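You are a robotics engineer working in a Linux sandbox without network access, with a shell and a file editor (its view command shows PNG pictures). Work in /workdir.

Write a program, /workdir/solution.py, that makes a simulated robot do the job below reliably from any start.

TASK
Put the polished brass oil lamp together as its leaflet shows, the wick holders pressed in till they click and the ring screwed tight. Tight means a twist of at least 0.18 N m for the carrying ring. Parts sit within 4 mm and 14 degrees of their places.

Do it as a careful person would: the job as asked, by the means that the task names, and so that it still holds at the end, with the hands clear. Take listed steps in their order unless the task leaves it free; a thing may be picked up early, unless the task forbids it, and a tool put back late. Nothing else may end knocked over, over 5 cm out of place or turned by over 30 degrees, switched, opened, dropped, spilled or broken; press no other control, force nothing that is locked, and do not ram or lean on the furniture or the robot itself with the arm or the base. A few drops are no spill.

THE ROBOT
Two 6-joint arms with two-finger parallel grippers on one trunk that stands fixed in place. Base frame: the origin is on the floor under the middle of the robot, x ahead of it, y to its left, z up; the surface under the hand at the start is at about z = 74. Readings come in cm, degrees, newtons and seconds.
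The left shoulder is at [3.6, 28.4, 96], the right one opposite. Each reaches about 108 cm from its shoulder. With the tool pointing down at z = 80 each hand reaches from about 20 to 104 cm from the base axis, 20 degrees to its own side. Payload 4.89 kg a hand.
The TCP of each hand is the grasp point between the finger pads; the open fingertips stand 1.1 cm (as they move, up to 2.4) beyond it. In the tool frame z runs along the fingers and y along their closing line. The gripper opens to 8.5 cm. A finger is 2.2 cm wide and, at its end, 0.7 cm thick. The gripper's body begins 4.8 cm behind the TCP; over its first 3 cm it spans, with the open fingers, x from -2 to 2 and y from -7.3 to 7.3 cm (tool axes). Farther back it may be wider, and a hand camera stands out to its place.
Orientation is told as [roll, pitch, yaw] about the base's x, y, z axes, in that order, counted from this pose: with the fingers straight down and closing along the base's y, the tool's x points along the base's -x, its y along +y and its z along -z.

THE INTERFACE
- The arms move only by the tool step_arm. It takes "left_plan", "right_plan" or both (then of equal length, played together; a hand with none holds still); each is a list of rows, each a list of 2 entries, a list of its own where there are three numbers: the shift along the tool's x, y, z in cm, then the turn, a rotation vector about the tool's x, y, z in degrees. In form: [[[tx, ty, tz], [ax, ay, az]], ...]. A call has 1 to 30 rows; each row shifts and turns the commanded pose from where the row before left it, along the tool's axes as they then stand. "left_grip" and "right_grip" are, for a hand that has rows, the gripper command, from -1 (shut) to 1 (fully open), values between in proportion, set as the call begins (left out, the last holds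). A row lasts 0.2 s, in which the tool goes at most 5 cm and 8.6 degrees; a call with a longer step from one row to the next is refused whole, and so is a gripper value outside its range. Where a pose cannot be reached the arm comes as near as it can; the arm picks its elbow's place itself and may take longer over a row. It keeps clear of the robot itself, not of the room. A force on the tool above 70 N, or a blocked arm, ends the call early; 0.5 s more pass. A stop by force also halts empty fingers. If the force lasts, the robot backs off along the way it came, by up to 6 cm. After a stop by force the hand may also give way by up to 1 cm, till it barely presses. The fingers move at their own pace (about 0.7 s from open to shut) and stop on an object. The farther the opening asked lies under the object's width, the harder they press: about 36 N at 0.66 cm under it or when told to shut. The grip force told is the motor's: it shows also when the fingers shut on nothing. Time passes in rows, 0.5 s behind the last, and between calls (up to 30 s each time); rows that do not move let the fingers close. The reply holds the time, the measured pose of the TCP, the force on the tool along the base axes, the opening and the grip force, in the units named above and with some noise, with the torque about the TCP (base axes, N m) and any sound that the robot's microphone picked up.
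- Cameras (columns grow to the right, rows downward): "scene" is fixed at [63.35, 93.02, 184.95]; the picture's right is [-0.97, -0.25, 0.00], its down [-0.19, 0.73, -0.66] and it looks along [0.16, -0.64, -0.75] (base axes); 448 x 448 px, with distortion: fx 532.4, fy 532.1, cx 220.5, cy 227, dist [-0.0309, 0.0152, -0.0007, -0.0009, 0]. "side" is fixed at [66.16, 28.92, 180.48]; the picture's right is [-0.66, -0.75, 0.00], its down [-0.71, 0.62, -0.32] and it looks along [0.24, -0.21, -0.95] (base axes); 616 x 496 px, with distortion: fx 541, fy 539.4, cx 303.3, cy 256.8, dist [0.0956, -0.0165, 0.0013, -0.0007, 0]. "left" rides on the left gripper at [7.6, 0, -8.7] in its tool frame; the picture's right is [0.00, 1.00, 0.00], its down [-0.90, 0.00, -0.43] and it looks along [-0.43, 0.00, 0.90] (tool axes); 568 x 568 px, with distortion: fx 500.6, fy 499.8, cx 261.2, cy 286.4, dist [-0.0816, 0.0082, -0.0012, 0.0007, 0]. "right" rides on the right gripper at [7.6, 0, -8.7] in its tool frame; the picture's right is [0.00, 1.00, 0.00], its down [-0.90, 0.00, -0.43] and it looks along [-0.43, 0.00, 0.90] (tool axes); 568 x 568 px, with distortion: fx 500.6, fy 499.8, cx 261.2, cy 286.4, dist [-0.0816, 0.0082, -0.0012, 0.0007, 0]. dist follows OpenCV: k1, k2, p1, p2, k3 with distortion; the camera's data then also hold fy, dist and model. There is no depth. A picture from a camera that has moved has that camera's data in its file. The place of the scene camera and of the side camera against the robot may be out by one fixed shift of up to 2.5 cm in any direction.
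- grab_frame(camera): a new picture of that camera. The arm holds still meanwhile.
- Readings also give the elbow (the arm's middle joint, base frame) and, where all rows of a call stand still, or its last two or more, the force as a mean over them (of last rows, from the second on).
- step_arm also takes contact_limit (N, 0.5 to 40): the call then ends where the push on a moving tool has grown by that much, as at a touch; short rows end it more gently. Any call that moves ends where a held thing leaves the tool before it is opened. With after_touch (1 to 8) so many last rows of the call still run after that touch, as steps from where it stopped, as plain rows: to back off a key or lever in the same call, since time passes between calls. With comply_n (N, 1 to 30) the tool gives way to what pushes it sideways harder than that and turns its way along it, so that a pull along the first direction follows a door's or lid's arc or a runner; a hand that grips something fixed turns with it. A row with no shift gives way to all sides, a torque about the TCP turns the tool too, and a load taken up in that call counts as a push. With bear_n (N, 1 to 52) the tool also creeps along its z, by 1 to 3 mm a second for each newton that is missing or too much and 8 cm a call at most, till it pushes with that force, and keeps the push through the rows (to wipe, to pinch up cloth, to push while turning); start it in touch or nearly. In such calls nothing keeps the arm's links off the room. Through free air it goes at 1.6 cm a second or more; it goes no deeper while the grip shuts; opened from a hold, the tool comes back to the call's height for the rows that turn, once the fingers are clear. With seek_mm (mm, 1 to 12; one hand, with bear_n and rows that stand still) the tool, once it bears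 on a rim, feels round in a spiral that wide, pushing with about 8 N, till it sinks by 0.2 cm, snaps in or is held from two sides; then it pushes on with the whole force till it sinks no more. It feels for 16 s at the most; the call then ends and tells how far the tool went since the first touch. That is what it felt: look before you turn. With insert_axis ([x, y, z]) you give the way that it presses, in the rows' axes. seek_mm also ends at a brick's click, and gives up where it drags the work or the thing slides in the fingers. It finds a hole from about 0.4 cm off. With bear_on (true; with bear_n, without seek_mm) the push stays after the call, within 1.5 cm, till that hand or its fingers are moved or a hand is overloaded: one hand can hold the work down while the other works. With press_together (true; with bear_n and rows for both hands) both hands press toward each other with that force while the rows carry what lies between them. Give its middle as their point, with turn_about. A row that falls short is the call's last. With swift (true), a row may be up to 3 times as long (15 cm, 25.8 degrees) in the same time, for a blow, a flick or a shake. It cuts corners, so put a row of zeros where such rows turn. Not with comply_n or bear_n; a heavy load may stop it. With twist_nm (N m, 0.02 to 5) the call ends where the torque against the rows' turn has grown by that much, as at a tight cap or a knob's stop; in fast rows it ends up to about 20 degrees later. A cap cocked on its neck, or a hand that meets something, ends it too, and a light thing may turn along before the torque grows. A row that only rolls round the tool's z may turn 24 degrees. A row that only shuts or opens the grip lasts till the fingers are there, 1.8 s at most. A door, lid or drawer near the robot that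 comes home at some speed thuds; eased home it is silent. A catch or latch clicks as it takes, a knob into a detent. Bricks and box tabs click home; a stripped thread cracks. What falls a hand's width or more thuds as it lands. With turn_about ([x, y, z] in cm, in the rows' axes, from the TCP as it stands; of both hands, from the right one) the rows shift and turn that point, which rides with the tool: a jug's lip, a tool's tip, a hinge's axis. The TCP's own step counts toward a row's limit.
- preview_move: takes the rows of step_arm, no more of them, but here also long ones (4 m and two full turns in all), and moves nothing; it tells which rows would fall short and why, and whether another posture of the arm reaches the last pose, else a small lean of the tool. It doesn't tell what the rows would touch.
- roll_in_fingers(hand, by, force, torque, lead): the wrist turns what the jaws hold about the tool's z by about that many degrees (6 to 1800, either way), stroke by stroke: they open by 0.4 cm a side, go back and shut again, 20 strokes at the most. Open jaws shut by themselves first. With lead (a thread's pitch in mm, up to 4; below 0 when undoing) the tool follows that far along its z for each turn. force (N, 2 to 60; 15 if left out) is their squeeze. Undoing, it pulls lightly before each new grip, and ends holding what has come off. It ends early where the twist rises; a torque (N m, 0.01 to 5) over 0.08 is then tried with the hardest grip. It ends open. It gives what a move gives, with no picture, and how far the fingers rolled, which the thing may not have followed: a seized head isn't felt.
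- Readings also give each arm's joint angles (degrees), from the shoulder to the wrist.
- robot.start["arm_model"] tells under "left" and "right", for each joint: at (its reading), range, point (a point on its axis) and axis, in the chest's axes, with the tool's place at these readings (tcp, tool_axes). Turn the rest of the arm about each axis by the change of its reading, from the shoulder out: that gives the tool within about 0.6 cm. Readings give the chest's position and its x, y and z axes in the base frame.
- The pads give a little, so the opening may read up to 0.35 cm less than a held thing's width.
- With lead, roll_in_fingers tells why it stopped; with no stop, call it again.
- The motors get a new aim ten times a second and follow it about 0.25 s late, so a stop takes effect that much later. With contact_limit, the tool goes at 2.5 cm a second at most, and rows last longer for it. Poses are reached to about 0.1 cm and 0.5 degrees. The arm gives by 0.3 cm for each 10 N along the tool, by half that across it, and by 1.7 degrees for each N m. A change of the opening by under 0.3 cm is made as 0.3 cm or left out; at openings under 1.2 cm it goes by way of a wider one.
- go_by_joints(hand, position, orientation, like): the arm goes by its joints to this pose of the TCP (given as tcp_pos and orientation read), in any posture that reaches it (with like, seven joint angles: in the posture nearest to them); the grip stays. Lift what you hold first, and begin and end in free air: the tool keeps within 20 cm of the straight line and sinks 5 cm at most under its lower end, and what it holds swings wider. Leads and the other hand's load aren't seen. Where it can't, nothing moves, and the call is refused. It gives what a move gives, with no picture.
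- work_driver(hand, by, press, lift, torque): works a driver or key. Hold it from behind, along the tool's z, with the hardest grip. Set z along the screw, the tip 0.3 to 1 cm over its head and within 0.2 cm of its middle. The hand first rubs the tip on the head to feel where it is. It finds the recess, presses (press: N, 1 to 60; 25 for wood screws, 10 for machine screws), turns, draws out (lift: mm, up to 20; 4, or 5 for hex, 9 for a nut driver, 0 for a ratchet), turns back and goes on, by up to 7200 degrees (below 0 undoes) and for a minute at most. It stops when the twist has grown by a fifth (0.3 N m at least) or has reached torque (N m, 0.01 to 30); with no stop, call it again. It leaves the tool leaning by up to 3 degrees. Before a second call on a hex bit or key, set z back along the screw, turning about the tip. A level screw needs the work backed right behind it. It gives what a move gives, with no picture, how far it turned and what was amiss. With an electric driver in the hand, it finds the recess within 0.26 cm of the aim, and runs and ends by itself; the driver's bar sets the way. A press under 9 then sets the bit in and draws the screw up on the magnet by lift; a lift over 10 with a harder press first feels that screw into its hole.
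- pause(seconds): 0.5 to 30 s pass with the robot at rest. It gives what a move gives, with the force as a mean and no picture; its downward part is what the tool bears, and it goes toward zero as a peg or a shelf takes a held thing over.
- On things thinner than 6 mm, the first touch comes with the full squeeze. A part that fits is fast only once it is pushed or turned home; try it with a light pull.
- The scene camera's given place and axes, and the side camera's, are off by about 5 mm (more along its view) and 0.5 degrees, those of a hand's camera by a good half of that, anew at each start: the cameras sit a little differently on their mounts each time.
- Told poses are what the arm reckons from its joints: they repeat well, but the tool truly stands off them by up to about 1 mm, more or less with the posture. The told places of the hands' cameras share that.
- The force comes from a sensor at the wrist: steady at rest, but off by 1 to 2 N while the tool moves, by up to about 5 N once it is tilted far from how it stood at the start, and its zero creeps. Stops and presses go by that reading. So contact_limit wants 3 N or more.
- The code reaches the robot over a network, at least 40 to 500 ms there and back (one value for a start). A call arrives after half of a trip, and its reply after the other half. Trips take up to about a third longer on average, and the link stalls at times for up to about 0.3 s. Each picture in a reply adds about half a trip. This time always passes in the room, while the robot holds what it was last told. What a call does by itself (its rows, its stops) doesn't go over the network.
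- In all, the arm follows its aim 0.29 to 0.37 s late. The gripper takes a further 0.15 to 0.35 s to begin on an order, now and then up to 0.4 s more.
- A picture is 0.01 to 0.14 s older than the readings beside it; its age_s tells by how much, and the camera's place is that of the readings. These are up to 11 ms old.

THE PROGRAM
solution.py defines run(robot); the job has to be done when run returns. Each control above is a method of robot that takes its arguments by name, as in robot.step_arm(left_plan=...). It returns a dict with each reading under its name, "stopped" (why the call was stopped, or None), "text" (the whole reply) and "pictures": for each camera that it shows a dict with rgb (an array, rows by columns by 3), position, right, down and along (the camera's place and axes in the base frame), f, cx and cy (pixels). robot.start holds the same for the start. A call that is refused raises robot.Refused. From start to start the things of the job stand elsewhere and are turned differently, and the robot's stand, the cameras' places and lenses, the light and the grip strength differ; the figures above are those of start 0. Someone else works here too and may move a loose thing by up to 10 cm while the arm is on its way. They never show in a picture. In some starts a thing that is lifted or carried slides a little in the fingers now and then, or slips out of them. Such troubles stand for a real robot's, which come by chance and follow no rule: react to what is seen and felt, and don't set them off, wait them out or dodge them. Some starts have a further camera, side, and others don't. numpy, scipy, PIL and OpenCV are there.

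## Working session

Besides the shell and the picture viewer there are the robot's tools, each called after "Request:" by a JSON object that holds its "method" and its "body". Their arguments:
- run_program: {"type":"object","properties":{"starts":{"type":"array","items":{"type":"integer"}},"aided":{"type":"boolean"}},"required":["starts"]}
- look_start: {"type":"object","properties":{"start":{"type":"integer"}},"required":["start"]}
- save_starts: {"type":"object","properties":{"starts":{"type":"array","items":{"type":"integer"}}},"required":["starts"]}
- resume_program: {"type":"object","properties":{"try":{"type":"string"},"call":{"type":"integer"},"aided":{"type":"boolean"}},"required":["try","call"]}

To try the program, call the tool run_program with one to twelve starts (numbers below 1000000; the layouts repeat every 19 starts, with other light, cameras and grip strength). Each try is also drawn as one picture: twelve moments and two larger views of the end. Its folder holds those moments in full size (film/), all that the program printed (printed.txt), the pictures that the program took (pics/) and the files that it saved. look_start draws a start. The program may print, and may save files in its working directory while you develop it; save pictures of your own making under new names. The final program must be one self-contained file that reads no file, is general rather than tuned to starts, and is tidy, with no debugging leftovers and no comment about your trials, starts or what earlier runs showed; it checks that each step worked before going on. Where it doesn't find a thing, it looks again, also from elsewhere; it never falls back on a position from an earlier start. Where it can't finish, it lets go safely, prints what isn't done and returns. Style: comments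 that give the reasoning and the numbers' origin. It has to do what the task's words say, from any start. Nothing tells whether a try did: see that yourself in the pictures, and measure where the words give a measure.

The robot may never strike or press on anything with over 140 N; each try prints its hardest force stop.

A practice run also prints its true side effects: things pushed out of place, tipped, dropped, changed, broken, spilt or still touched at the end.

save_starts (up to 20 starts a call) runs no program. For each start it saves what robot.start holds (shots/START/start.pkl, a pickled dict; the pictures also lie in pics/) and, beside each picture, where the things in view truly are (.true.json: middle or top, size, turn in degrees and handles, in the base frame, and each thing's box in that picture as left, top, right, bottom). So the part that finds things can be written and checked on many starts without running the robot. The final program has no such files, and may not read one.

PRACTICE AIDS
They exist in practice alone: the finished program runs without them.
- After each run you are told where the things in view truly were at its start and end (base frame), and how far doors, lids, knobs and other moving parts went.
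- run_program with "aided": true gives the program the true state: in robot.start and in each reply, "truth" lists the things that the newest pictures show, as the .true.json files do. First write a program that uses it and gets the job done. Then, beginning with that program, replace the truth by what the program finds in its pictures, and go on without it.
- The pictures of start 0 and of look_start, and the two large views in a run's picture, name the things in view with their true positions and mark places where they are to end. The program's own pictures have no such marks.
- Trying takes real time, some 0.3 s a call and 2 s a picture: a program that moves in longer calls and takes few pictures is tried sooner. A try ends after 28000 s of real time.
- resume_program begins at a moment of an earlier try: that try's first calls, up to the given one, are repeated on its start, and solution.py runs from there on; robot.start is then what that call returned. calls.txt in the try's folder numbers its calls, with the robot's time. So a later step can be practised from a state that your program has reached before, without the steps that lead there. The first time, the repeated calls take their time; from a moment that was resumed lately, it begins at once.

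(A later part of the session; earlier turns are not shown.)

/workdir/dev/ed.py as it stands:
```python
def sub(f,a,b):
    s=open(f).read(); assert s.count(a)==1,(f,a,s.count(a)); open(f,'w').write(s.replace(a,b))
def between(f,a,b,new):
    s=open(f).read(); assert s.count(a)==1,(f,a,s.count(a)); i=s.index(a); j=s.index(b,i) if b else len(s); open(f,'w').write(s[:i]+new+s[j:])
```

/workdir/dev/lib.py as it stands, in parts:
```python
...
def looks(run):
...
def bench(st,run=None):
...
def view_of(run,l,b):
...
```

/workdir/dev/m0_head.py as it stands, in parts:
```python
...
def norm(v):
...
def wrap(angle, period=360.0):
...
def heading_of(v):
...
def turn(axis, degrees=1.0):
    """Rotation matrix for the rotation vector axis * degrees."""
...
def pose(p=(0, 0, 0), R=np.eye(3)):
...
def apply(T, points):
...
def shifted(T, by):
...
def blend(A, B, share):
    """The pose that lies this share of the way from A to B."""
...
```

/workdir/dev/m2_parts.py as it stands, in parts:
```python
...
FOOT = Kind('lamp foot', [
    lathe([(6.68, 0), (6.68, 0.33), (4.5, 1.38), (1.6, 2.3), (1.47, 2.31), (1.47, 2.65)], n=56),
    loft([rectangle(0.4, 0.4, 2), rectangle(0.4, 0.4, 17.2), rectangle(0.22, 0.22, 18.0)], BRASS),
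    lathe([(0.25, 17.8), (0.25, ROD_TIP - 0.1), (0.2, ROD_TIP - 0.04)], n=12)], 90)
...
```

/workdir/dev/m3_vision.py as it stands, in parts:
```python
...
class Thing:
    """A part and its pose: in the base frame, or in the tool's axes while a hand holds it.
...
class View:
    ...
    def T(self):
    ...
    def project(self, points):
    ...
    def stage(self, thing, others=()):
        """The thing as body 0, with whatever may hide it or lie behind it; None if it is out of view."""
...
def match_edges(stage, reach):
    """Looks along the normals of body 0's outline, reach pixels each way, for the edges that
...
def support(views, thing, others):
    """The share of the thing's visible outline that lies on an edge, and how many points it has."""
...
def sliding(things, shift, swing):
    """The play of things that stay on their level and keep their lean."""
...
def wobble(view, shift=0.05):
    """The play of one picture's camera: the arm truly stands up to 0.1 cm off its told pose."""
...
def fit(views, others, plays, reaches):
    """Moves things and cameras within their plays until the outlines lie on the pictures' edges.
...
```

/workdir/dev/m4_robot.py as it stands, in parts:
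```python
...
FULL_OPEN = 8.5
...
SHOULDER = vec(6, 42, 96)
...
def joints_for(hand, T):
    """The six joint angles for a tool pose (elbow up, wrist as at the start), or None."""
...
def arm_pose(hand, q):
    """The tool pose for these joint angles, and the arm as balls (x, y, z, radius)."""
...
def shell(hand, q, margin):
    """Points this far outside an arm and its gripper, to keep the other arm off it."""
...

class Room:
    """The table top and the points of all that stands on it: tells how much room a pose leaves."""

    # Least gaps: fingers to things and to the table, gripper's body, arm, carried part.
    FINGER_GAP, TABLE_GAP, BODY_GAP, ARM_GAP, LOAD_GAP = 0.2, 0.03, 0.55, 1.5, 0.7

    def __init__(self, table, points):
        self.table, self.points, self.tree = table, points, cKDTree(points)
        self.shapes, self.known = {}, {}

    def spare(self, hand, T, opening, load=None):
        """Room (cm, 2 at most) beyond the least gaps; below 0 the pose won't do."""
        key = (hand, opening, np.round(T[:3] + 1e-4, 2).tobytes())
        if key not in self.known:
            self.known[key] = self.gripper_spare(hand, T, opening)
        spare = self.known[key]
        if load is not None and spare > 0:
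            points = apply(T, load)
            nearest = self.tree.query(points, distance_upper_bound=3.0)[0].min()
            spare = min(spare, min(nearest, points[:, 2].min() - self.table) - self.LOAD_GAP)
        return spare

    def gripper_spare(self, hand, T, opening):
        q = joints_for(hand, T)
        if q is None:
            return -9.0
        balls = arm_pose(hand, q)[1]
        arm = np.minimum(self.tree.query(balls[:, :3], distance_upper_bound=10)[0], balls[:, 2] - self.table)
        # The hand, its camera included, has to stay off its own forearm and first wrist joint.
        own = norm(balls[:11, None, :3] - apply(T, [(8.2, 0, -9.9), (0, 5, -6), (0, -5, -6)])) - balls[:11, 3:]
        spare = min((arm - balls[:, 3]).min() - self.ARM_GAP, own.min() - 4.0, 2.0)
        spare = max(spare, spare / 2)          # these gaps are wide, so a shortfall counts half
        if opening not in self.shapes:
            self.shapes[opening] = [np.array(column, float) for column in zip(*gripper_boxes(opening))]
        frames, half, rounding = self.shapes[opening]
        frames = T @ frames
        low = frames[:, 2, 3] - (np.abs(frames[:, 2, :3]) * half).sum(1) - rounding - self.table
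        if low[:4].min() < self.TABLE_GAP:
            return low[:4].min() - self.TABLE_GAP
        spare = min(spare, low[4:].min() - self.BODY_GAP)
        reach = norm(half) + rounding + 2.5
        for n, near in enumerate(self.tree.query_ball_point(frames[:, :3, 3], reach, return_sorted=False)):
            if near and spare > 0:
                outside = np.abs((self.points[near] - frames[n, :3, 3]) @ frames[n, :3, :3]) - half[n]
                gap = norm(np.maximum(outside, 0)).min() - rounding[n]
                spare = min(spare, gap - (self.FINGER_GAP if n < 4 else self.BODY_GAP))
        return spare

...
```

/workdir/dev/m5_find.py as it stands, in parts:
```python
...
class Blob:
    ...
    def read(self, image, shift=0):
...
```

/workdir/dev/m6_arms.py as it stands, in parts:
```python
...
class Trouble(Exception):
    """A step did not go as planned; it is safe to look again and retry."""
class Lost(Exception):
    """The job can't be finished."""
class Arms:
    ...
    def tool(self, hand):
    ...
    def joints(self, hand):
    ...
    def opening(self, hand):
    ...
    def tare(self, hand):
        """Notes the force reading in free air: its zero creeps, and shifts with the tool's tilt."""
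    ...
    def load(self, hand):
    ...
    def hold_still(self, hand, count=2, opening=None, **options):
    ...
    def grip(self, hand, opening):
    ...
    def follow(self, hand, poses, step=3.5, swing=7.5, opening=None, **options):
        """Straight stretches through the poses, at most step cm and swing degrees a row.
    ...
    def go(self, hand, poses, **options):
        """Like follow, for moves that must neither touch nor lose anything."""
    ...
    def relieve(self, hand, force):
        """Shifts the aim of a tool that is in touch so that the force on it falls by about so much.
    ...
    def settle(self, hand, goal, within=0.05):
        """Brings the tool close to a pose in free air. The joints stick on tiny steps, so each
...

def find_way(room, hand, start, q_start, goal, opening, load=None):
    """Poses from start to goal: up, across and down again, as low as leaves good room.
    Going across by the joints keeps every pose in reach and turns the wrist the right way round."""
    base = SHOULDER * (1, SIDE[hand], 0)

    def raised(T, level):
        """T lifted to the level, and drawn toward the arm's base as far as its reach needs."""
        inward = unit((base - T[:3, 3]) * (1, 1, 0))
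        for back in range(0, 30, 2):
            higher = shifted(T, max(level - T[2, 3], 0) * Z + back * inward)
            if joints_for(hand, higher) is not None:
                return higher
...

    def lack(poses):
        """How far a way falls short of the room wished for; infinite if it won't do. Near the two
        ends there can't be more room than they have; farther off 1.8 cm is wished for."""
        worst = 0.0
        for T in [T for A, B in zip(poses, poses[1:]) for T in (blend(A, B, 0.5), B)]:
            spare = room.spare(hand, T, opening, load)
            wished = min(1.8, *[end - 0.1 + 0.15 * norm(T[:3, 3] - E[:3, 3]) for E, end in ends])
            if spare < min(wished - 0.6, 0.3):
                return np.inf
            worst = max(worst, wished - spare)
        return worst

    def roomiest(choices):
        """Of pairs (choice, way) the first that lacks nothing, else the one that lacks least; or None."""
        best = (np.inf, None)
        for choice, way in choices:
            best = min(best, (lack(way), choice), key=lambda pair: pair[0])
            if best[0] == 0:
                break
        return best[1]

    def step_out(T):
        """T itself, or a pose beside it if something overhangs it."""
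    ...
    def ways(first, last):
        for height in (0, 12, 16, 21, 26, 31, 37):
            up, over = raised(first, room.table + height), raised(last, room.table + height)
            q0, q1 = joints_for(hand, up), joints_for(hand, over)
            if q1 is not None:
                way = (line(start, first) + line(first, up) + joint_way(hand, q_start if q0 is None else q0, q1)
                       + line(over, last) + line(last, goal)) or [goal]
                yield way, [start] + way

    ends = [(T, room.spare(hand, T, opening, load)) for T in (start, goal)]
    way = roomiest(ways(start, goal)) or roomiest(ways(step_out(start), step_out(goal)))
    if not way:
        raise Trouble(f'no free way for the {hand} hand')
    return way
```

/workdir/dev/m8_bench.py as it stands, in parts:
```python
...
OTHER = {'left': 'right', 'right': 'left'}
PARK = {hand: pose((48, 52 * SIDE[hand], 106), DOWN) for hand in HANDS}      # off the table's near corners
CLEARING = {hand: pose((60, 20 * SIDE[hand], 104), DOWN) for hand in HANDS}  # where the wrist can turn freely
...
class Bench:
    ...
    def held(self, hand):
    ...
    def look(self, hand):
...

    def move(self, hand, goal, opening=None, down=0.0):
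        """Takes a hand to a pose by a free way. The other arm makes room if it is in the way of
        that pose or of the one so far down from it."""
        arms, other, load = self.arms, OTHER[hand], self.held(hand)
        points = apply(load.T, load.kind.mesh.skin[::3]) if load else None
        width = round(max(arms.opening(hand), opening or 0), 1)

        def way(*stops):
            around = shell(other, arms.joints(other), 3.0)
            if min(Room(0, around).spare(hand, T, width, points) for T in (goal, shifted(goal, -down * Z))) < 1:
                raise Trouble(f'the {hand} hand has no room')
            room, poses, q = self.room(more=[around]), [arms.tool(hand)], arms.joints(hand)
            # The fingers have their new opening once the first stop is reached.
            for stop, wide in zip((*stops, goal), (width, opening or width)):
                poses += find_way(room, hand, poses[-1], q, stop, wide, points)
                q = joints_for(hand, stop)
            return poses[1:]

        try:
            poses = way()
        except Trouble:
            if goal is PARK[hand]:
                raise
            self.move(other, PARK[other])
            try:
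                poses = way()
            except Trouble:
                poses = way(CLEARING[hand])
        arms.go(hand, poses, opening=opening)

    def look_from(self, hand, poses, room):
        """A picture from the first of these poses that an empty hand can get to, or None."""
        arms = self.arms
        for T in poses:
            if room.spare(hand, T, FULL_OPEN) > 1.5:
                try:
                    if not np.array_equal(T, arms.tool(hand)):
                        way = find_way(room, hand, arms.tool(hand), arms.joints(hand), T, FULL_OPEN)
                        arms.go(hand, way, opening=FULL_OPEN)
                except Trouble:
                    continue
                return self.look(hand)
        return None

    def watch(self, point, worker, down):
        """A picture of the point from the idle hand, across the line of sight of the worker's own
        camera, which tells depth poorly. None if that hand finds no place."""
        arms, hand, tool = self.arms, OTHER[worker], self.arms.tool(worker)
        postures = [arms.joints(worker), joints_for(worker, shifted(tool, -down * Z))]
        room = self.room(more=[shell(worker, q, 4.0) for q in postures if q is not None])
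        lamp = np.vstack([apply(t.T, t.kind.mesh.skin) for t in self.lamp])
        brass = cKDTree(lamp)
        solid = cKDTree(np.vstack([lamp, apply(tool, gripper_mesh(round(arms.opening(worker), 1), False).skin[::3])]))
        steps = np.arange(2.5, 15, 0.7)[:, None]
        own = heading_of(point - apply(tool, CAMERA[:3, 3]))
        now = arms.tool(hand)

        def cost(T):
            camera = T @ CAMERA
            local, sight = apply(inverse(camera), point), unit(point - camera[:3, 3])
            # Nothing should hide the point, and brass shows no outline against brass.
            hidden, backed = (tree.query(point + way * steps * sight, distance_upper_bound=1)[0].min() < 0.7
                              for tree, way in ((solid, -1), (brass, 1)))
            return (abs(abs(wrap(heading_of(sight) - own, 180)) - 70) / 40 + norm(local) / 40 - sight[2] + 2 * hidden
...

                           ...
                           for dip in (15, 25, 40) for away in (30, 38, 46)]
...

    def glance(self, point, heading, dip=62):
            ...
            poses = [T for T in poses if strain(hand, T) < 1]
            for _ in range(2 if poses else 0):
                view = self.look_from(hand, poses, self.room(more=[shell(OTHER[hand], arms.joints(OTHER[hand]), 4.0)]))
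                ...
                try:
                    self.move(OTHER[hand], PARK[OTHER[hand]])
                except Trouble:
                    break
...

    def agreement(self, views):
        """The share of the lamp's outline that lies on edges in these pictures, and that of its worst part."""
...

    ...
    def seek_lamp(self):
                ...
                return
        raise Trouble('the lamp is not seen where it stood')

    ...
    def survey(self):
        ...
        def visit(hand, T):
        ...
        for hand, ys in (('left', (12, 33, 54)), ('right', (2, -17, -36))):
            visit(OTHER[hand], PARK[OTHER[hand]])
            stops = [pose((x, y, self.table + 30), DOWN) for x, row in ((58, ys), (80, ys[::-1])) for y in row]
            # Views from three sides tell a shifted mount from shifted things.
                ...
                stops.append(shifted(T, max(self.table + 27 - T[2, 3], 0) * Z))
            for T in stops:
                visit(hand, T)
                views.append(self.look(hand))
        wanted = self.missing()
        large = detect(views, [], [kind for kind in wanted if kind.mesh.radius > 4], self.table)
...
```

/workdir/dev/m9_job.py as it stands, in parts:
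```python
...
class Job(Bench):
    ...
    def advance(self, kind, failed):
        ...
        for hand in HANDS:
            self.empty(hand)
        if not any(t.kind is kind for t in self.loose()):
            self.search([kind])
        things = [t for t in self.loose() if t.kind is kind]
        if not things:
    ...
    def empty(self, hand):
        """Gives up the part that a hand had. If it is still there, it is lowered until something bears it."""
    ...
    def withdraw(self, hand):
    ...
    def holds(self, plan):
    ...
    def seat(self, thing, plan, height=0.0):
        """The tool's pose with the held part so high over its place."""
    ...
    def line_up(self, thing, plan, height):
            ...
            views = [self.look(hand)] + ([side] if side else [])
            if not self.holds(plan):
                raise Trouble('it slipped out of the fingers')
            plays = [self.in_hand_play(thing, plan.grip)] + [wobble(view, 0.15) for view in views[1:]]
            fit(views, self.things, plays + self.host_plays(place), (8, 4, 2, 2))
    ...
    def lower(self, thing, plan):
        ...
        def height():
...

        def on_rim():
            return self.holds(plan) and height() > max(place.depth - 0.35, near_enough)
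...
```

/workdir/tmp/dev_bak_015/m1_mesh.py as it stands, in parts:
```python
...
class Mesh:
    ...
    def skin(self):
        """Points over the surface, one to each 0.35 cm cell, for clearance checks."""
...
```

```bash
cd /workdir; awk '/CARRY shade bracket/{c++} c==1' runs/019_start127/log.txt | cut -c1-260 | sed 's/; the commanded pose is now.*//' | head -64; grep "CARRY shade" runs/019_start127/log.txt | cut -c1-120 | head -5
```

```text
#   CARRY shade bracket left grip 0 h-52 l28 > h-38 l28 2.0 [101.19  55.04  74.73] [81.11 15.09 83.03]
83 180.7 L 17 {'grip': 0.08} [100.86, 55.51, 81.71] h-52 l28 F [-0.6, 0.0, 1.7] [0.08, -0.04, 0.02] 4.51  
84 picture left
#   seen shade bracket [ 0.01 -0.11  0.  ] 0.99 323
85 183.4 L 4 {'contact_limit': 6} [100.81, 55.37, 77.62] h-52 l28 F [-0.9, -0.4, 2.0] [0.13, -0.08, 0.05] 4.51  
86 185.2 L 5 {'contact_limit': 5} [100.85, 55.44, 76.8] h-52 l28 F [-0.4, 0.2, 1.5] [0.04, -0.03, -0.01] 4.51  
#   down None [ 0.04  0.   -0.02]
87 187.4 L 1 {'grip': -1.0} [100.86, 55.44, 76.8] h-52 l28 F [-0.52, -0.47, 1.72] [0.16, -0.02, 0.06] 2.49  
88 188.5 L 1  [100.86, 55.44, 76.8] h-52 l28 F [-0.46, -0.69, 1.67] [0.18, -0.02, 0.07] 2.49  
89 190.3 L 5  [100.88, 55.41, 81.77] h-52 l28 F [-0.9, -0.4, -0.4] [0.06, -0.13, 0.04] 2.49  
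90 picture left HELD shade bracket [ 0.06  0.03 -0.  ] tilt +0
#   held 2.49 [ 0.05 -0.02  0.05] [-0.14 -0.06 -0.04] (0.9628099173553719, 484)
91 196.2 L 23  [80.62, 15.42, 97.44] h-38 l28 F [-0.7, 0.6, 0.9] [-0.02, -0.02, 0.0] 2.49  
92 197.6 L 3  [80.71, 15.49, 96.33] h-38 l28 F [-0.8, 0.1, 0.8] [0.04, -0.04, 0.02] 2.49  
93 199.5 R 5 {'grip': 1.0} [65.96, 6.36, 101.74] h30 l50 F [-0.3, -0.7, -0.8] [0.07, -0.11, 0.06] 8.51  
94 picture right HELD shade bracket [0.06 0.04 0.12] tilt +0
95 picture left
#   lined [-0.07 -0.04  0.01] [ 0.12 -0.07  0.13] [array([ 0.1,  0.3, -0.2, -0.2, -0. ,  0. ]), array([ 0.3, -0.1,  0.4,  0. ,  0.1,  0.1])] [array([  0.94, 315.  ]), array([0., 0.]), array([  0.94, 204.  ]), array([  0.98, 125.  ])]
96 202.3 L 4  [80.59, 15.3, 96.41] h-38 l28 F [-0.2, 0.5, 0.7] [-0.01, 0.03, -0.04] 2.49  
97 203.8 L 4  [80.56, 15.44, 96.34] h-38 l28 F [-0.8, 0.4, 0.9] [0.01, -0.03, 0.0] 2.49  
98 205.5 L 4  [80.64, 15.37, 96.36] h-38 l28 F [-1.3, 0.2, 0.6] [0.02, -0.11, 0.02] 2.49  
99 207.1 L 4  [80.57, 15.42, 96.32] h-38 l28 F [-0.9, -0.3, 1.2] [0.09, -0.02, 0.04] 2.49  
100 211.5 L 22 {'contact_limit': 5} [80.53, 15.35, 94.07] h-38 l28 F [0.0, -0.3, 2.6] [0.08, 0.05, 0.02] 2.49 stopped in row 19 (left hand): TOUCH 
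#   lowered [-0.05 -0.04  8.31] [0.9 0.  1.4]
101 213.1 L 4  [80.55, 15.41, 96.35] h-38 l28 F [-0.6, 0.3, 0.1] [0.0, -0.05, 0.0] 2.49  
102 214.1 L 1  [80.55, 15.38, 96.35] h-38 l28 F [-1.0, -0.1, 0.2] [0.03, -0.11, 0.02] 2.49  
103 picture right HELD shade bracket [0.02 0.05 0.1 ] tilt +0
104 picture left
#   lined [-0.03 -0.01  0.01] [ 0.07 -0.    0.3 ] [array([-0. ,  0.4, -0. , -0.1, -0. , -0. ]), array([ 0.4, -0. ,  0.3,  0.1,  0.1,  0. ])] [array([  0.97, 298.  ]), array([ 0.29, 24.  ]), array([  0.95, 204.  ]), array([  0.98, 124.  ])]
105 219.6 L 22 {'contact_limit': 5} [80.53, 15.34, 94.1] h-38 l28 F [-0.5, -0.6, 2.3] [0.03, -0.02, 0.02] 2.49 stopped in row 19 (left hand): TOUCH 
#   lowered [-0.02 -0.04  8.33] [ 0.5 -0.5  2.1]
106 221.2 L 4  [80.57, 15.34, 96.33] h-38 l28 F [-0.6, -0.1, 0.5] [0.04, -0.03, 0.01] 2.49  
107 222.2 L 1  [80.53, 15.37, 96.42] h-33 l28 F [-0.6, -0.1, 0.5] [0.04, -0.03, 0.01] 2.49  
108 224.7 R 8 {'grip': 1.0} [49.27, 6.5, 105.84] h15 l49 F [-0.5, -0.6, 0.9] [0.0, 0.04, 0.06] 8.51  
109 picture right HELD shade bracket [0.02 0.03 0.01] tilt -0
110 picture left
#   lined [ 0.   -0.   -0.03] [ 0.01 -0.13 -0.31] [array([-0.1, -0.5,  0.2, -0.1,  0. ,  0. ]), array([ 0.3,  0.3, -0.9, -0.2,  0.2, -0.1])] [array([  0.93, 314.  ]), array([ 0.1, 21. ]), array([  0.93, 120.  ]), array([  0.9, 145. ])]
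111 227.5 L 4  [80.57, 15.32, 96.39] h-33 l28 F [-0.9, -0.3, 0.9] [0.07, -0.04, 0.04] 2.49  
112 232.0 L 22 {'contact_limit': 5} [80.52, 15.31, 94.08] h-33 l28 F [-0.3, -0.2, 3.1] [0.09, 0.02, 0.01] 2.49 stopped in row 19 (left hand): TOUCH 
#   lowered [-0.01 -0.02  8.34] [0.6 0.1 2.2]
113 233.6 L 4  [80.52, 15.28, 96.24] h-33 l28 F [-0.6, 0.2, 0.0] [-0.02, -0.04, -0.03] 2.49  
114 234.8 L 2  [80.56, 15.51, 96.42] h-43 l28 F [-0.8, 0.0, 0.4] [0.04, -0.07, 0.02] 2.49  
115 240.7 R 25 {'grip': 1.0} [85.47, -1.85, 101.68] h105 l49 F [-2.1, -1.6, -0.2] [0.12, -0.19, -0.32] 8.51  
116 picture right HELD shade bracket [0.01 0.04 0.09] tilt -1
117 picture left
#   lined [-0.    0.01  0.  ] [-0.03  0.05 -0.05] [array([-0.1, -0.1, -0.3,  0.1, -0. ,  0. ]), array([ 0. , -0.1,  0.7, -0.2,  0.1,  0.5])] [array([  0.96, 315.  ]), array([ 0.14, 21.  ]), array([  0.91, 163.  ]), array([  0.75, 125.  ])]
118 243.6 L 4  [80.68, 15.41, 96.38] h-44 l28 F [-1.1, 0.2, 0.6] [0.01, -0.08, 0.01] 2.49  
119 245.2 L 4  [80.56, 15.42, 96.27] h-43 l28 F [-0.8, -0.3, 1.1] [0.11, -0.04, 0.04] 2.49  
120 249.6 L 21 {'contact_limit': 5} [80.56, 15.39, 94.08] h-43 l28 F [-0.7, -0.5, 2.8] [0.12, -0.02, 0.03] 2.49 stopped in row 19 (left hand): TOUCH 
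#   lowered [-0.03 -0.03  8.34] [ 0.1 -0.2  1.7]
121 251.2 L 4  [80.55, 15.4, 96.35] h-43 l28 F [-0.6, 0.1, 0.0] [0.02, -0.05, 0.0] 2.49  
122 252.3 L 2  [80.49, 15.31, 96.34] h-29 l28 F [-0.6, -0.2, 0.3] [0.04, -0.04, 0.0] 2.49  
123 257.2 R 19 {'grip': 1.0} [68.69, 2.73, 101.64] h45 l50 F [-1.1, -2.1, 0.0] [0.14, -0.11, 0.08] 8.51  
124 picture right HELD shade bracket [-0.02  0.07 -0.02] tilt +0
125 picture left
#   lined [-0.01 -0.01 -0.  ] [-0.04  0.07  0.23] [array([ 0.4,  0.5,  0.2,  0. , -0. , -0. ]), array([ 0.4, -0. ,  0.4,  0.2,  0.1,  0.3])] [array([  0.93, 308.  ]), array([ 0.76, 21.  ]), array([  1., 200.]), array([  0.89, 130.  ])]
126 259.9 L 4  [80.53, 15.27, 96.33] h-28 l28 F [-0.2, -0.2, 0.7] [0.04, 0.04, -0.01] 2.49  
127 264.4 L 22 {'contact_limit': 5} [80.49, 15.27, 94.01] h-28 l28 F [-0.4, 0.4, 2.2] [-0.06, 0.03, -0.02] 2.49 stopped in row 19 (left hand): TOUCH 
#   lowered [-0.01 -0.03  8.27] [-0.2  0.6  1.5]
128 266.0 L 4  [80.5, 15.27, 96.32] h-28 l28 F [-0.2, 0.0, 0.2] [0.02, 0.02, -0.02] 2.49  
129 267.4 L 3  [80.57, 15.5, 96.36] h-48 l28 F [-0.7, 0.1, 1.0] [0.05, -0.03, 0.01] 2.49  
130 272.1 R 19 {'grip': 1.0} [85.57, -1.8, 101.61] h105 l49 F [-2.2, -1.4, 0.3] [0.05, -0.23, -0.32] 8.51  
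131 picture right HELD shade bracket [0.01 0.09 0.04] tilt +0
132 picture left
#   CARRY shade bracket left grip 0 h-52 l28 > h-38 l28 2.0 [101.19  55.04  74.73] [81.11 15.09 83.03]
#   CARRY shade bracket left grip 0 h-52 l36 > h-37 l36 2.0 [101.19  55.04  74.73] [81.06 15.07 83.  ]
#   CARRY shade bracket left grip 0 h-52 l44 > h-37 l44 2.2 [101.19  55.04  74.73] [81.07 15.   82.99]
#   CARRY shade bracket left grip 0 h-52 l28 > h-37 l28 2.7 [101.19  55.04  74.73] [81.07 15.01 83.01]
#   CARRY shade bracket left grip 0 h-52 l36 > h-37 l36 2.7 [101.19  55.04  74.73] [81.03 15.06 83.  ]
```

```bash
cd /workdir; for s in 116 117; do awk '/CARRY shade bracket/{c=1} /CARRY font lid/{c=0} c==1' runs/019_start$s/log.txt | grep "CARRY\|lowered\|felt\|^# [a-z]\|seated\|TOUCH\|find_lamp" | sed 's/; the commanded pose is now.*//; s/stopped in row.*TOUCH//' | cut -c1-170; echo; done; cd dev; cat > /tmp/y.py <<'EOF'
exec(open('/workdir/dev/lib.py').read())
import os
for r in sorted(glob.glob('/workdir/runs/01[69]_start*')):
    run=os.path.basename(r); out=[]
    for f in sorted(glob.glob(r+'/state_*.pkl'),key=lambda f:int(f.split('_')[-1][:-4]))[:5]:
        st=pickle.load(open(f,'rb')); T=np.array(st['things'][st['lamp'][0]][1]); out.append(round(wrap(heading_of(T[:3,0]),90),1))
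    print(run,*out)
EOF
python3 /tmp/y.py
```

```text
#   CARRY shade bracket left grip 0 h-25 l-28 > h-88 l-28 1.9 [81.91 49.39 74.7 ] [81.1  14.94 83.  ]
# shade bracket: stopped in row 11 (left hand): the held thing left the tool
#   seated shade bracket [ 0.  0. -0.] 0.0 10
#   seated shade bracket [ 0.  0. -0.] 0.01 78
#   CARRY shade bracket left grip 0 h-52 l-36 > h-88 l-36 2.1 [81.21 42.88 74.7 ] [81.1  14.94 83.  ]
# shade bracket: the left hand has no room
141 308.2 L 11 {'contact_limit': 5} [81.7, 42.27, 76.73] h-52 l-37 F [-0.5, 0.5, -0.1] [-0.04, -0.04, 0.01] 2.48  
#   lowered [ 0.05 -0.05  0.21] [0.  0.7 0.9]
#   CARRY shade bracket left grip 0 h-52 l44 > h-88 l44 2.4 [81.21 42.88 74.7 ] [81.1  14.94 83.  ]
163 349.2 L 22 {'contact_limit': 5} [81.04, 15.59, 95.48] h-87 l45 F [-0.2, 0.2, -0.4] [0.17, -0.01, -0.01] 2.48  
#   lowered [-0.04  0.1   9.76] [-0.4  0.2 -0.3]
166 360.1 L 11 {'contact_limit': 11} [81.09, 15.63, 85.79] h-87 l45 F [-0.3, 0.7, 1.5] [0.16, -0.04, 0.01] 2.48  
#   lowered [0.01 0.14 0.07] [-0.5  0.7  1.6]
#   seated shade bracket [ 0.01 -0.    0.1 ] 0.39 36
#   seated shade bracket [ 0.    0.   -0.01] 0.97 67
#   CARRY oil font right grip 0 h89 l28 > h2 l28 1.6 [87.26 -0.54 75.81] [81.09 14.98 84.39]
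190 407.4 R 11 {'contact_limit': 5} [80.41, 14.91, 89.21] h-1 l28 F [-0.5, -1.6, -3.8] [0.23, 0.08, 0.13] 5.8  
#   lowered [-0.02 -0.    1.39] [-2.2 -0.7 -0.3]
197 423.8 R 11 {'contact_limit': 5} [80.4, 14.91, 89.23] h-2 l28 F [-0.4, -0.9, -4.7] [0.13, 0.01, 0.08] 5.8  
#   lowered [-0.01 -0.03  1.41] [-1.6  0.3 -1.1]
205 441.7 R 11 {'contact_limit': 5} [80.35, 14.88, 88.31] h4 l28 F [-0.4, -0.8, -5.0] [0.09, 0.19, 0.08] 5.8  
#   lowered [-0.06  0.04  0.49] [-2.3 -0.1 -1.2]
214 462.7 R 11 {'contact_limit': 5} [80.36, 14.96, 90.32] h-6 l28 F [0.3, -0.1, -5.8] [0.09, 0.11, 0.08] 5.8  
#   lowered [-0.06  0.02  2.45] [-0.8  1.  -2.2]
222 480.7 R 11 {'contact_limit': 5} [80.36, 14.8, 91.71] h9 l28 F [0.6, -0.8, -3.6] [0.2, 0.06, 0.13] 5.8  
#   lowered [-0.04  0.04  3.84] [-0.2 -0.3  0.1]
229 495.4 R 22 {'contact_limit': 5} [80.35, 15.06, 94.46] h-11 l28 F [1.6, -0.7, -3.6] [0.15, 0.14, 0.12] 5.8  
#   lowered [-0.08  0.06  6.62] [-0.5  0.7  0.2]
# oil font: it would not go in
236 509.8 R 10 {'contact_limit': 5} [87.24, -1.17, 77.48] h89 l28 F [-2.0, -0.8, -3.0] [0.18, -0.2, -0.14] 5.8  
#   lowered [-0.02  0.02  0.07] [-0.4 -0.5  0.9]
#   CARRY oil font left grip 0 h-1 l28 > h-1 l28 1.5 [87.26 -0.54 75.81] [81.08 14.9  84.44]
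255 558.3 L 11 {'contact_limit': 5} [80.71, 14.93, 87.22] h-0 l28 F [0.3, -0.7, -0.2] [0.06, 0.09, 0.04] 5.75  
#   lowered [-0.06 -0.02  0.  ] [ 0.2 -0.1  0.9]
#   find_lamp False 0.78 0.5 [0.79 0.5 ] [0.   0.02 0.  ] [-0.   -0.    0.05]
#   seated oil font [ 0.01 -0.01 -0.02] 0.99 503

#   CARRY shade bracket right grip 0 h77 l36 > h90 l36 2.0 [62.15 42.23 74.74] [81.08  9.87 83.05]
107 249.3 R 11 {'contact_limit': 5} [81.06, 9.11, 85.81] h90 l36 F [-1.0, -1.1, 1.0] [0.09, -0.12, -0.06] 2.48  
#   lowered [0.01 0.01 0.03] [-0.1 -0.4  1.5]
#   seated shade bracket [ 0.01 -0.   -0.  ] 0.98 47
#   CARRY oil font right grip 0 h15 l32 > h-1 l32 1.3 [ 90.42 -13.82  75.85] [81.09  9.82 84.44]
129 296.8 R 11 {'contact_limit': 5} [80.56, 9.98, 92.37] h0 l32 F [-2.1, 0.0, -1.6] [0.07, -0.09, 0.02] 5.77  
#   lowered [-0.01  0.03  5.12] [-0.1  0.4  0.2]
135 311.3 R 11 {'contact_limit': 5} [80.54, 9.97, 87.95] h0 l32 F [-3.3, -0.1, -2.1] [0.07, -0.16, 0.02] 5.77  
#   lowered [-0.03  0.04  0.67] [-1.6  0.1  0.2]
143 330.4 R 11 {'contact_limit': 5} [80.51, 9.91, 88.48] h5 l32 F [-2.2, 0.1, -2.0] [0.05, -0.16, 0.01] 5.77  
#   lowered [-0.06 -0.01  1.25] [-0.1  0.3  0. ]
149 343.7 R 21 {'contact_limit': 5} [80.54, 10.01, 93.83] h-5 l32 F [-1.8, -0.2, -2.1] [0.08, -0.17, 0.05] 5.77  
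#   lowered [-0.08  0.01  6.52] [-0.5 -0.3 -0.1]
156 357.5 R 22 {'contact_limit': 5} [80.49, 9.85, 93.86] h10 l33 F [-1.6, -0.1, -0.9] [0.05, -0.18, -0.03] 5.77  
#   lowered [-0.1   0.    6.62] [0.1 0.  1. ]
162 369.7 R 22 {'contact_limit': 5} [80.49, 10.0, 93.84] h-10 l33 F [-2.0, 0.3, -1.3] [0.07, -0.14, 0.1] 5.77  
#   lowered [-0.08 -0.02  6.58] [-0.6  0.6  1.1]
# oil font: it would not go in
169 384.3 R 11 {'contact_limit': 5} [89.99, -13.94, 76.88] h15 l33 F [-2.3, -0.4, -0.6] [0.05, -0.23, 0.02] 5.77  
#   lowered [-0.03 -0.06 -0.01] [-0.4 -0.3  0.8]
#   CARRY oil font right grip 0 h15 l24 > h-0 l24 1.5 [ 90.42 -13.82  75.85] [80.97  9.93 84.43]
186 420.3 R 12 {'contact_limit': 5} [80.41, 9.97, 87.93] h-0 l24 F [-1.3, 0.0, -1.5] [0.05, -0.16, 0.03] 5.81  
#   lowered [-0.02  0.02  0.08] [0.5 0.  0.9]
#   seated oil font [ 0.01  0.02 -0.  ] 0.97 476

016_start100 -0.6 -1.0 -1.1 -1.2 -1.2
016_start101 0.8 0.3 0.9 0.5 0.3
016_start103 1.3 -0.1 -0.3 -0.8 -0.9
016_start105 4.7 3.9 3.4 3.2 2.8
016_start107 -2.9 -1.6 -1.4 -1.5 -1.3
016_start108 5.4 4.6 4.4
016_start109 -0.4 -0.6 -0.5 -0.3 -0.3
016_start114 -1.2 -0.8 -0.7 -1.0 -1.2
019_start110 2.0 0.4 0.0 0.1 0.0
019_start111 -1.1 -0.9 -0.7 -0.6 -0.9
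019_start112 -0.1 -0.3 -0.1 -0.1 0.0
019_start113 -1.7 -0.9 -0.9 -1.1 -0.9
019_start115 2.0 0.6 0.1 0.0 0.1
019_start116 4.1 2.7 2.0 1.9 -0.8
019_start117 -0.2 -0.2 -0.1 -0.6 -0.1
019_start118 5.0 3.7 3.3 3.2 0.1
019_start121 1.8 -0.1 -0.4 -0.7 -0.6
019_start123 -3.4 -0.9 -0.2 -0.3 -0.5
019_start125 1.4 0.3 0.7 0.6 0.4
019_start127 32.2 -37.5 -38.0
```

```bash
cd /workdir/dev; cat > /tmp/p3.py <<'EOF'
exec(open('/workdir/dev/ed.py').read())
between('m4_robot.py',"    def spare(self, hand, T, opening, load=None):","        if opening not in self.shapes:",'''    def spare(self, hand, T, opening, load=None):
        """Room (cm, 2 at most) beyond the least gaps; below 0 the pose won't do.
        Without a hand, the arm and its reach are left out."""
        key = (hand, opening, np.round(T[:3] + 1e-4, 2).tobytes())
        if key not in self.known:
            spare = self.arm_spare(hand, T) if hand else 2.0
            self.known[key] = spare if spare < -1 else min(spare, self.gripper_spare(T, opening))
        spare = self.known[key]
        if load is not None:
            points = apply(T, load)
            nearest = self.tree.query(points, distance_upper_bound=3.0)[0].min()
            spare = min(spare, min(nearest, points[:, 2].min() - self.table) - self.LOAD_GAP)
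        return spare

    def arm_spare(self, hand, T):
        q = joints_for(hand, T)
        if q is None:
            return -9.0
        balls = arm_pose(hand, q)[1]
        arm = np.minimum(self.tree.query(balls[:, :3], distance_upper_bound=10)[0], balls[:, 2] - self.table)
        # The hand, its camera included, has to stay off its own forearm and first wrist joint.
        own = norm(balls[:11, None, :3] - apply(T, [(8.2, 0, -9.9), (0, 5, -6), (0, -5, -6)])) - balls[:11, 3:]
        spare = min((arm - balls[:, 3]).min() - self.ARM_GAP, own.min() - 4.0, 2.0)
        return max(spare, spare / 2)           # these gaps are wide, so a shortfall counts half

    def gripper_spare(self, T, opening):
''')
sub('m4_robot.py',"        spare = min(spare, low[4:].min() - self.BODY_GAP)\n","        spare = min(low[4:].min() - self.BODY_GAP, 2.0)\n")
sub('m4_robot.py',"            if near and spare > 0:\n","            if near and spare > -0.2:\n")

between('m6_arms.py',"def find_way(","    base = SHOULDER",'''def find_way(room, hand, start, q_start, goal, opening, load=None):
    """Poses from start to goal, or None: up, across and down again, as low as leaves good room.
    Going across by the joints keeps every pose in reach and turns the wrist the right way round."""
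''')
between('m6_arms.py',"    def lack(poses):","    def roomiest(",'''    def finer(poses):
        return [T for A, B in zip(poses, poses[1:]) for T in (blend(A, B, 0.5), B)]

    def spare_at(T):
        # The hand may stand just beyond the drawn-in joint ranges, and has to get back from there.
        beyond = norm(T[:3, 3] - start[:3, 3]) < 2.5 and joints_for(hand, start) is None
        return room.spare(None if beyond else hand, T, opening, load)

    def lack(poses):
        """How far a way falls short of the room wished for; infinite if it won't do. Near the two
        ends there can't be more room than they have; farther off 1.8 cm is wished for."""
        worst = 0.0
        for T in finer(poses):
            spare = spare_at(T)
            wished = min(1.8, *[end - 0.1 + 0.15 * norm(T[:3, 3] - E[:3, 3]) for E, end in ends])
            if spare < np.clip(wished - 0.6, TOUCHING, 0.3):
                return np.inf
            worst = max(worst, wished - spare)
        return worst

''')
between('m6_arms.py',"                yield way, [start] + way",None,'''                yield way, [start] + way

    ends = [(T, max(spare_at(T), 0)) for T in (start, goal)]
    way = roomiest(ways(start, goal)) or roomiest(ways(step_out(start), step_out(goal)))
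    # The arm cuts corners at speed, so a tight way is gone at half of it.
    return finer([start] + way) if way and lack([start] + way) > 0.3 else way


''')
sub('m4_robot.py','''class Room:
''','''TOUCHING = -0.15        # with this much spare room the fingers all but touch something


class Room:
''')

between('m8_bench.py',"    def move(self, hand, goal","    def watch(",'''    def travel(self, hand, goal, room, opening=None):
        """Takes a hand to a pose if there is a free way, and tells whether there was. The fingers keep still
        on the way, for things may pass between them: they get their new opening before it or after it."""
        arms, load = self.arms, self.held(hand)
        points = apply(load.T, load.kind.mesh.skin[::3]) if load else None
        width = round(arms.opening(hand), 1)
        # A hand that touches something leaves upward, the way that it came.
        for _ in range(2):
            if room.spare(None, arms.tool(hand), width, points) < TOUCHING:
                arms.follow(hand, [shifted(arms.tool(hand), 1.5 * Z)], step=0.5, contact_limit=8)
        change = opening is not None and abs(opening - width) > 0.2
        first = change and min(room.spare(None, arms.tool(hand), w) for w in np.linspace(width, opening, 4).round(1)) > 0.3
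        way = find_way(room, hand, arms.tool(hand), arms.joints(hand), goal, opening if first else width, points)
        if not way:
            return False
        if first:
            arms.grip(hand, opening)
        arms.go(hand, way)
        if change and not first:
            arms.grip(hand, opening)
        return True

    def room_for(self, hand, margin=3.0):
        """The room with the other arm in it."""
        return self.room(more=[shell(OTHER[hand], self.arms.joints(OTHER[hand]), margin)])

    def park(self, hand):
        return norm((self.arms.tool(hand) - PARK[hand])[:3, 3]) < 2 or self.travel(hand, PARK[hand], self.room_for(hand))

    def move(self, hand, goal, opening=None, down=0.0):
        """Takes a hand to a pose by a free way. The other arm makes room if it is in the way of
        that pose or of the one so far down from it."""
        other = OTHER[hand]
        around = Room(0, shell(other, self.arms.joints(other), 3.0))
        if min(around.spare(hand, T, FULL_OPEN) for T in (goal, shifted(goal, -down * Z))) > 1:
            if self.travel(hand, goal, self.room_for(hand), opening):
                return
        if not (self.park(other) or (self.park(hand) and self.park(other))):
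            raise Trouble(f'the {other} hand is in the way')
        room = self.room_for(hand)
        if not (self.travel(hand, goal, room, opening)
                or (self.travel(hand, CLEARING[hand], room) and self.travel(hand, goal, room, opening))):
            raise Trouble(f'no free way for the {hand} hand')

    def look_from(self, hand, poses, room):
        """A picture from the first of these poses that an empty hand can get to, or None."""
        for T in poses:
            if room.spare(hand, T, FULL_OPEN) > 1.5:
                if np.array_equal(T, self.arms.tool(hand)) or self.travel(hand, T, room, FULL_OPEN):
                    return self.look(hand)
        return None

''')
between('m8_bench.py',"            for _ in range(2 if poses else 0):","    def agreement(",'''            view = self.look_from(hand, poses, self.room_for(hand, 4.0))
            if poses and not view and self.park(OTHER[hand]):
                view = self.look_from(hand, poses, self.room_for(hand, 4.0))
            if view:
                return view
        return None

''')
sub('m8_bench.py',"raise Trouble('the lamp is not seen where it stood')","raise Lost('the lamp is not seen where it stood')")
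sub('m8_bench.py','''            arms = self.arms
            arms.go(hand, find_way(high, hand, arms.tool(hand), arms.joints(hand), T, FULL_OPEN), opening=FULL_OPEN)
''','''            return self.travel(hand, T, high, FULL_OPEN)
''')
sub('m8_bench.py','''            visit(OTHER[hand], PARK[OTHER[hand]])
''','''            if not visit(OTHER[hand], PARK[OTHER[hand]]):
                raise Lost(f'the {OTHER[hand]} hand is in the way')
''')
sub('m8_bench.py','''            for T in stops:
                visit(hand, T)
                views.append(self.look(hand))
''','''            views += [self.look(hand) for T in stops if visit(hand, T)]
''')
sub('m9_job.py','''        self.empty(hand)
        self.move(hand, PARK[hand])
''','''        self.empty(hand)
        if not self.park(hand):
            self.move(hand, PARK[hand])
''')
sub('m9_job.py',"        self.move(OTHER[hand], PARK[OTHER[hand]])\n","        self.withdraw(OTHER[hand])\n")
EOF
python3 /tmp/p3.py; python3 /tmp/w.py | cut -c1-60 | head -30
```

```text
[80.99 17.78 95.25] h-1 l20 -9.0
[80.21 17.16 97.7 ] h-1 l20 2.0
[ 79.43  16.53 100.14] h-1 l20 2.0
[ 78.64  15.91 102.59] h-1 l20 2.0
[ 77.86  15.29 105.03] h-1 l20 2.0
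[ 79.66  12.51 105.24] h-1 l21 2.0
[ 81.25   9.62 105.41] h-1 l21 2.0
[ 82.63   6.65 105.55] h-1 l21 2.0
[ 83.8    3.6  105.66] h-1 l22 2.0
[ 84.74   0.5  105.73] h-1 l22 2.0
[ 85.47  -2.64 105.76] h-0 l23 2.0
[ 85.97  -5.8  105.76] h-0 l24 2.0
[ 86.24  -8.97 105.73] h-0 l24 2.0
[ 86.3  -12.12 105.66] h-0 l25 2.0
[ 86.13 -15.24 105.56] h-0 l26 2.0
[ 85.75 -18.31 105.42] h-0 l26 2.0
[ 85.16 -21.32 105.24] h0 l27 2.0
[ 84.37 -24.26 105.03] h0 l28 2.0
[ 84.37 -24.26 102.14] h0 l28 2.0
[ 84.37 -24.26  99.25] h0 l28 2.0
[ 84.37 -24.26  96.36] h0 l28 2.0
[ 84.37 -24.26  93.47] h0 l28 2.0
[ 84.37 -24.26  90.58] h0 l28 2.0
[ 84.37 -24.26  87.69] h0 l28 2.0
[('foot', array([81.1,  9.9, 83.5]), None), (' pan', array([
[72.41 32.9  96.48] h-75 l49 2.0
[72.41 32.9  98.24] h-75 l49 2.0
[72.41 32.9  99.99] h-75 l49 2.0
[74.08 31.35 99.73] h-73 l46 2.0
[75.71 29.65 99.48] h-71 l42 2.0
```

```bash
cd /workdir/dev; cat > /tmp/p4.py <<'EOF'
exec(open('/workdir/dev/ed.py').read())
sub('m6_arms.py',"        return room.spare(None if beyond else hand, T, opening, load)\n","        return min(room.spare(None if beyond else hand, T, opening, load), T[2, 3] - room.table - 2.6)\n")
between('m9_job.py',"        def on_rim():","        if not self.holds(plan):\n            raise Trouble('it slipped out of the fingers')\n        return height()",'''        def stuck():
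            return self.holds(plan) and height() > near_enough

        def sink(line, push):
            # Slowly onto the rod's tip and over its taper (2 cm), faster along it, slowly onto the seat.
            for left, step in ([(place.depth - 2.6, 0.15), (0.7, 0.5)] if place.depth > 3.5 else []) + [(-0.4, 0.1)]:
                if left < height() and arms.follow(hand, [shifted(line, left * Z)], step=step, contact_limit=push):
                    break
            print('  lowered', (arms.tool(hand) - seat)[:3, 3], arms.load(hand))

        def work_down():
            """Pushes on more firmly for as long as that gains way: a chamfer may lead it in, or it rubs on the rod."""
            before = np.inf
            while stuck() and height() < before - 0.15:
                before = height()
                if norm(arms.load(hand)[:2]) > 1.5:
                    arms.relieve(hand, arms.load(hand) * (1, 1, 0))
                sink(shifted(arms.tool(hand), -height() * Z), 11)

        arms.settle(hand, shifted(seat, (place.depth + 0.6) * Z))
        arms.tare(hand)
        sink(seat, 6)
        work_down()
        if stuck() and height() > place.depth - 0.35:
            # It stands on the rim. At 7 N the feeling drags less than the 10 N that would shift the foot.
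            felt = arms.hold_still(hand, bear_n=7, seek_mm=4, insert_axis=(-arms.tool(hand)[2, :3]).tolist())
            print('  felt', (arms.tool(hand) - seat)[:3, 3], felt)
            if height() < place.depth - 0.35:
                work_down()
''')
EOF
python3 /tmp/p4.py; python3 - <<'EOF'
import pickle,glob
import numpy as np
P=[]
for f in glob.glob('/workdir/shots/*/start.pkl'):
    s=pickle.load(open(f,'rb')); P.append(s['left_tcp_pos']+s['right_tcp_pos']+s['left_orientation']+s['right_orientation'])
P=np.array(P); print(len(P),P.min(0),P.max(0))
EOF
cat > /tmp/y2.py <<'EOF'
exec(open('/workdir/dev/lib.py').read())
import os
def closeness(views,thing,others):
    tot=0
    for view in views:
        st=view.stage(thing,others)
        if st:
            own,normal,uv,found=match_edges(st,3)
            miss=((view.project(apply(thing.T,own))-uv)*normal).sum(1)
            tot+=np.minimum(np.abs(miss[found&(own[:,2]>3)]),2).sum()+2*(~found&(own[:,2]>3)).sum()
    return tot
for run in sys.argv[1:]:
    r='/workdir/runs/'+run
    f=sorted(glob.glob(r+'/state_*.pkl'),key=lambda f:int(f.split('_')[-1][:-4]))[0]
    b=bench(pickle.load(open(f,'rb')),run); L=looks(run)[:18]
    views=[view_of(run,l,b) for l in L]
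    foot=b.lamp[0]; others=[t for t in b.things if t is not foot]
    fit(views,b.things,[wobble(v) for v in views]+[sliding([t],.1,1) for t in b.things],(4,2,2))
    t0=_time.time()
    print(run,[int(closeness(views,Thing(FOOT,pose(foot.T[:3,3],turn(Z,a))),others)) for a in range(-45,45,5)],_time.time()-t0)
    print('   ',[int(1000*support(views,Thing(FOOT,pose(foot.T[:3,3],turn(Z,a))),others)[0]) for a in range(-45,45,5)])
EOF
python3 /tmp/y2.py 019_start127 019_start116 016_start108 019_start125
```

```text
19 [ 51.65  11.34  99.05  51.11 -40.8   98.65  -0.1   -0.1   -0.2   -0.4
  -0.1   -0.1 ] [ 6.8050e+01  4.2580e+01  1.0889e+02  7.2500e+01 -1.5870e+01  1.0899e+02
  1.0000e-01  1.0000e-01  1.0000e-01  1.0000e-01  2.0000e-01  3.0000e-01]
019_start127 [542, 550, 521, 544, 514, 465, 411, 337, 284, 239, 250, 289, 392, 477, 511, 493, 492, 507] 1.5087196826934814
    [906, 878, 899, 899, 926, 943, 951, 961, 966, 965, 964, 964, 963, 945, 946, 943, 939, 927]
019_start116 [536, 572, 557, 560, 491, 441, 398, 343, 326, 298, 280, 298, 366, 439, 463, 446, 465, 501] 1.6651322841644287
    [937, 900, 920, 933, 952, 958, 964, 980, 988, 990, 989, 989, 985, 973, 965, 963, 952, 951]
016_start108 [493, 525, 530, 542, 500, 457, 394, 334, 278, 233, 211, 275, 352, 435, 488, 462, 450, 461] 1.4819200038909912
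    [934, 910, 918, 936, 954, 965, 975, 985, 992, 989, 990, 987, 987, 981, 972, 964, 956, 947]
019_start125 [388, 386, 374, 381, 398, 363, 336, 270, 208, 174, 177, 269, 358, 460, 536, 499, 473, 415] 1.6905083656311035
    [946, 942, 949, 958, 966, 977, 981, 984, 982, 986, 991, 987, 976, 965, 920, 916, 937, 952]
```

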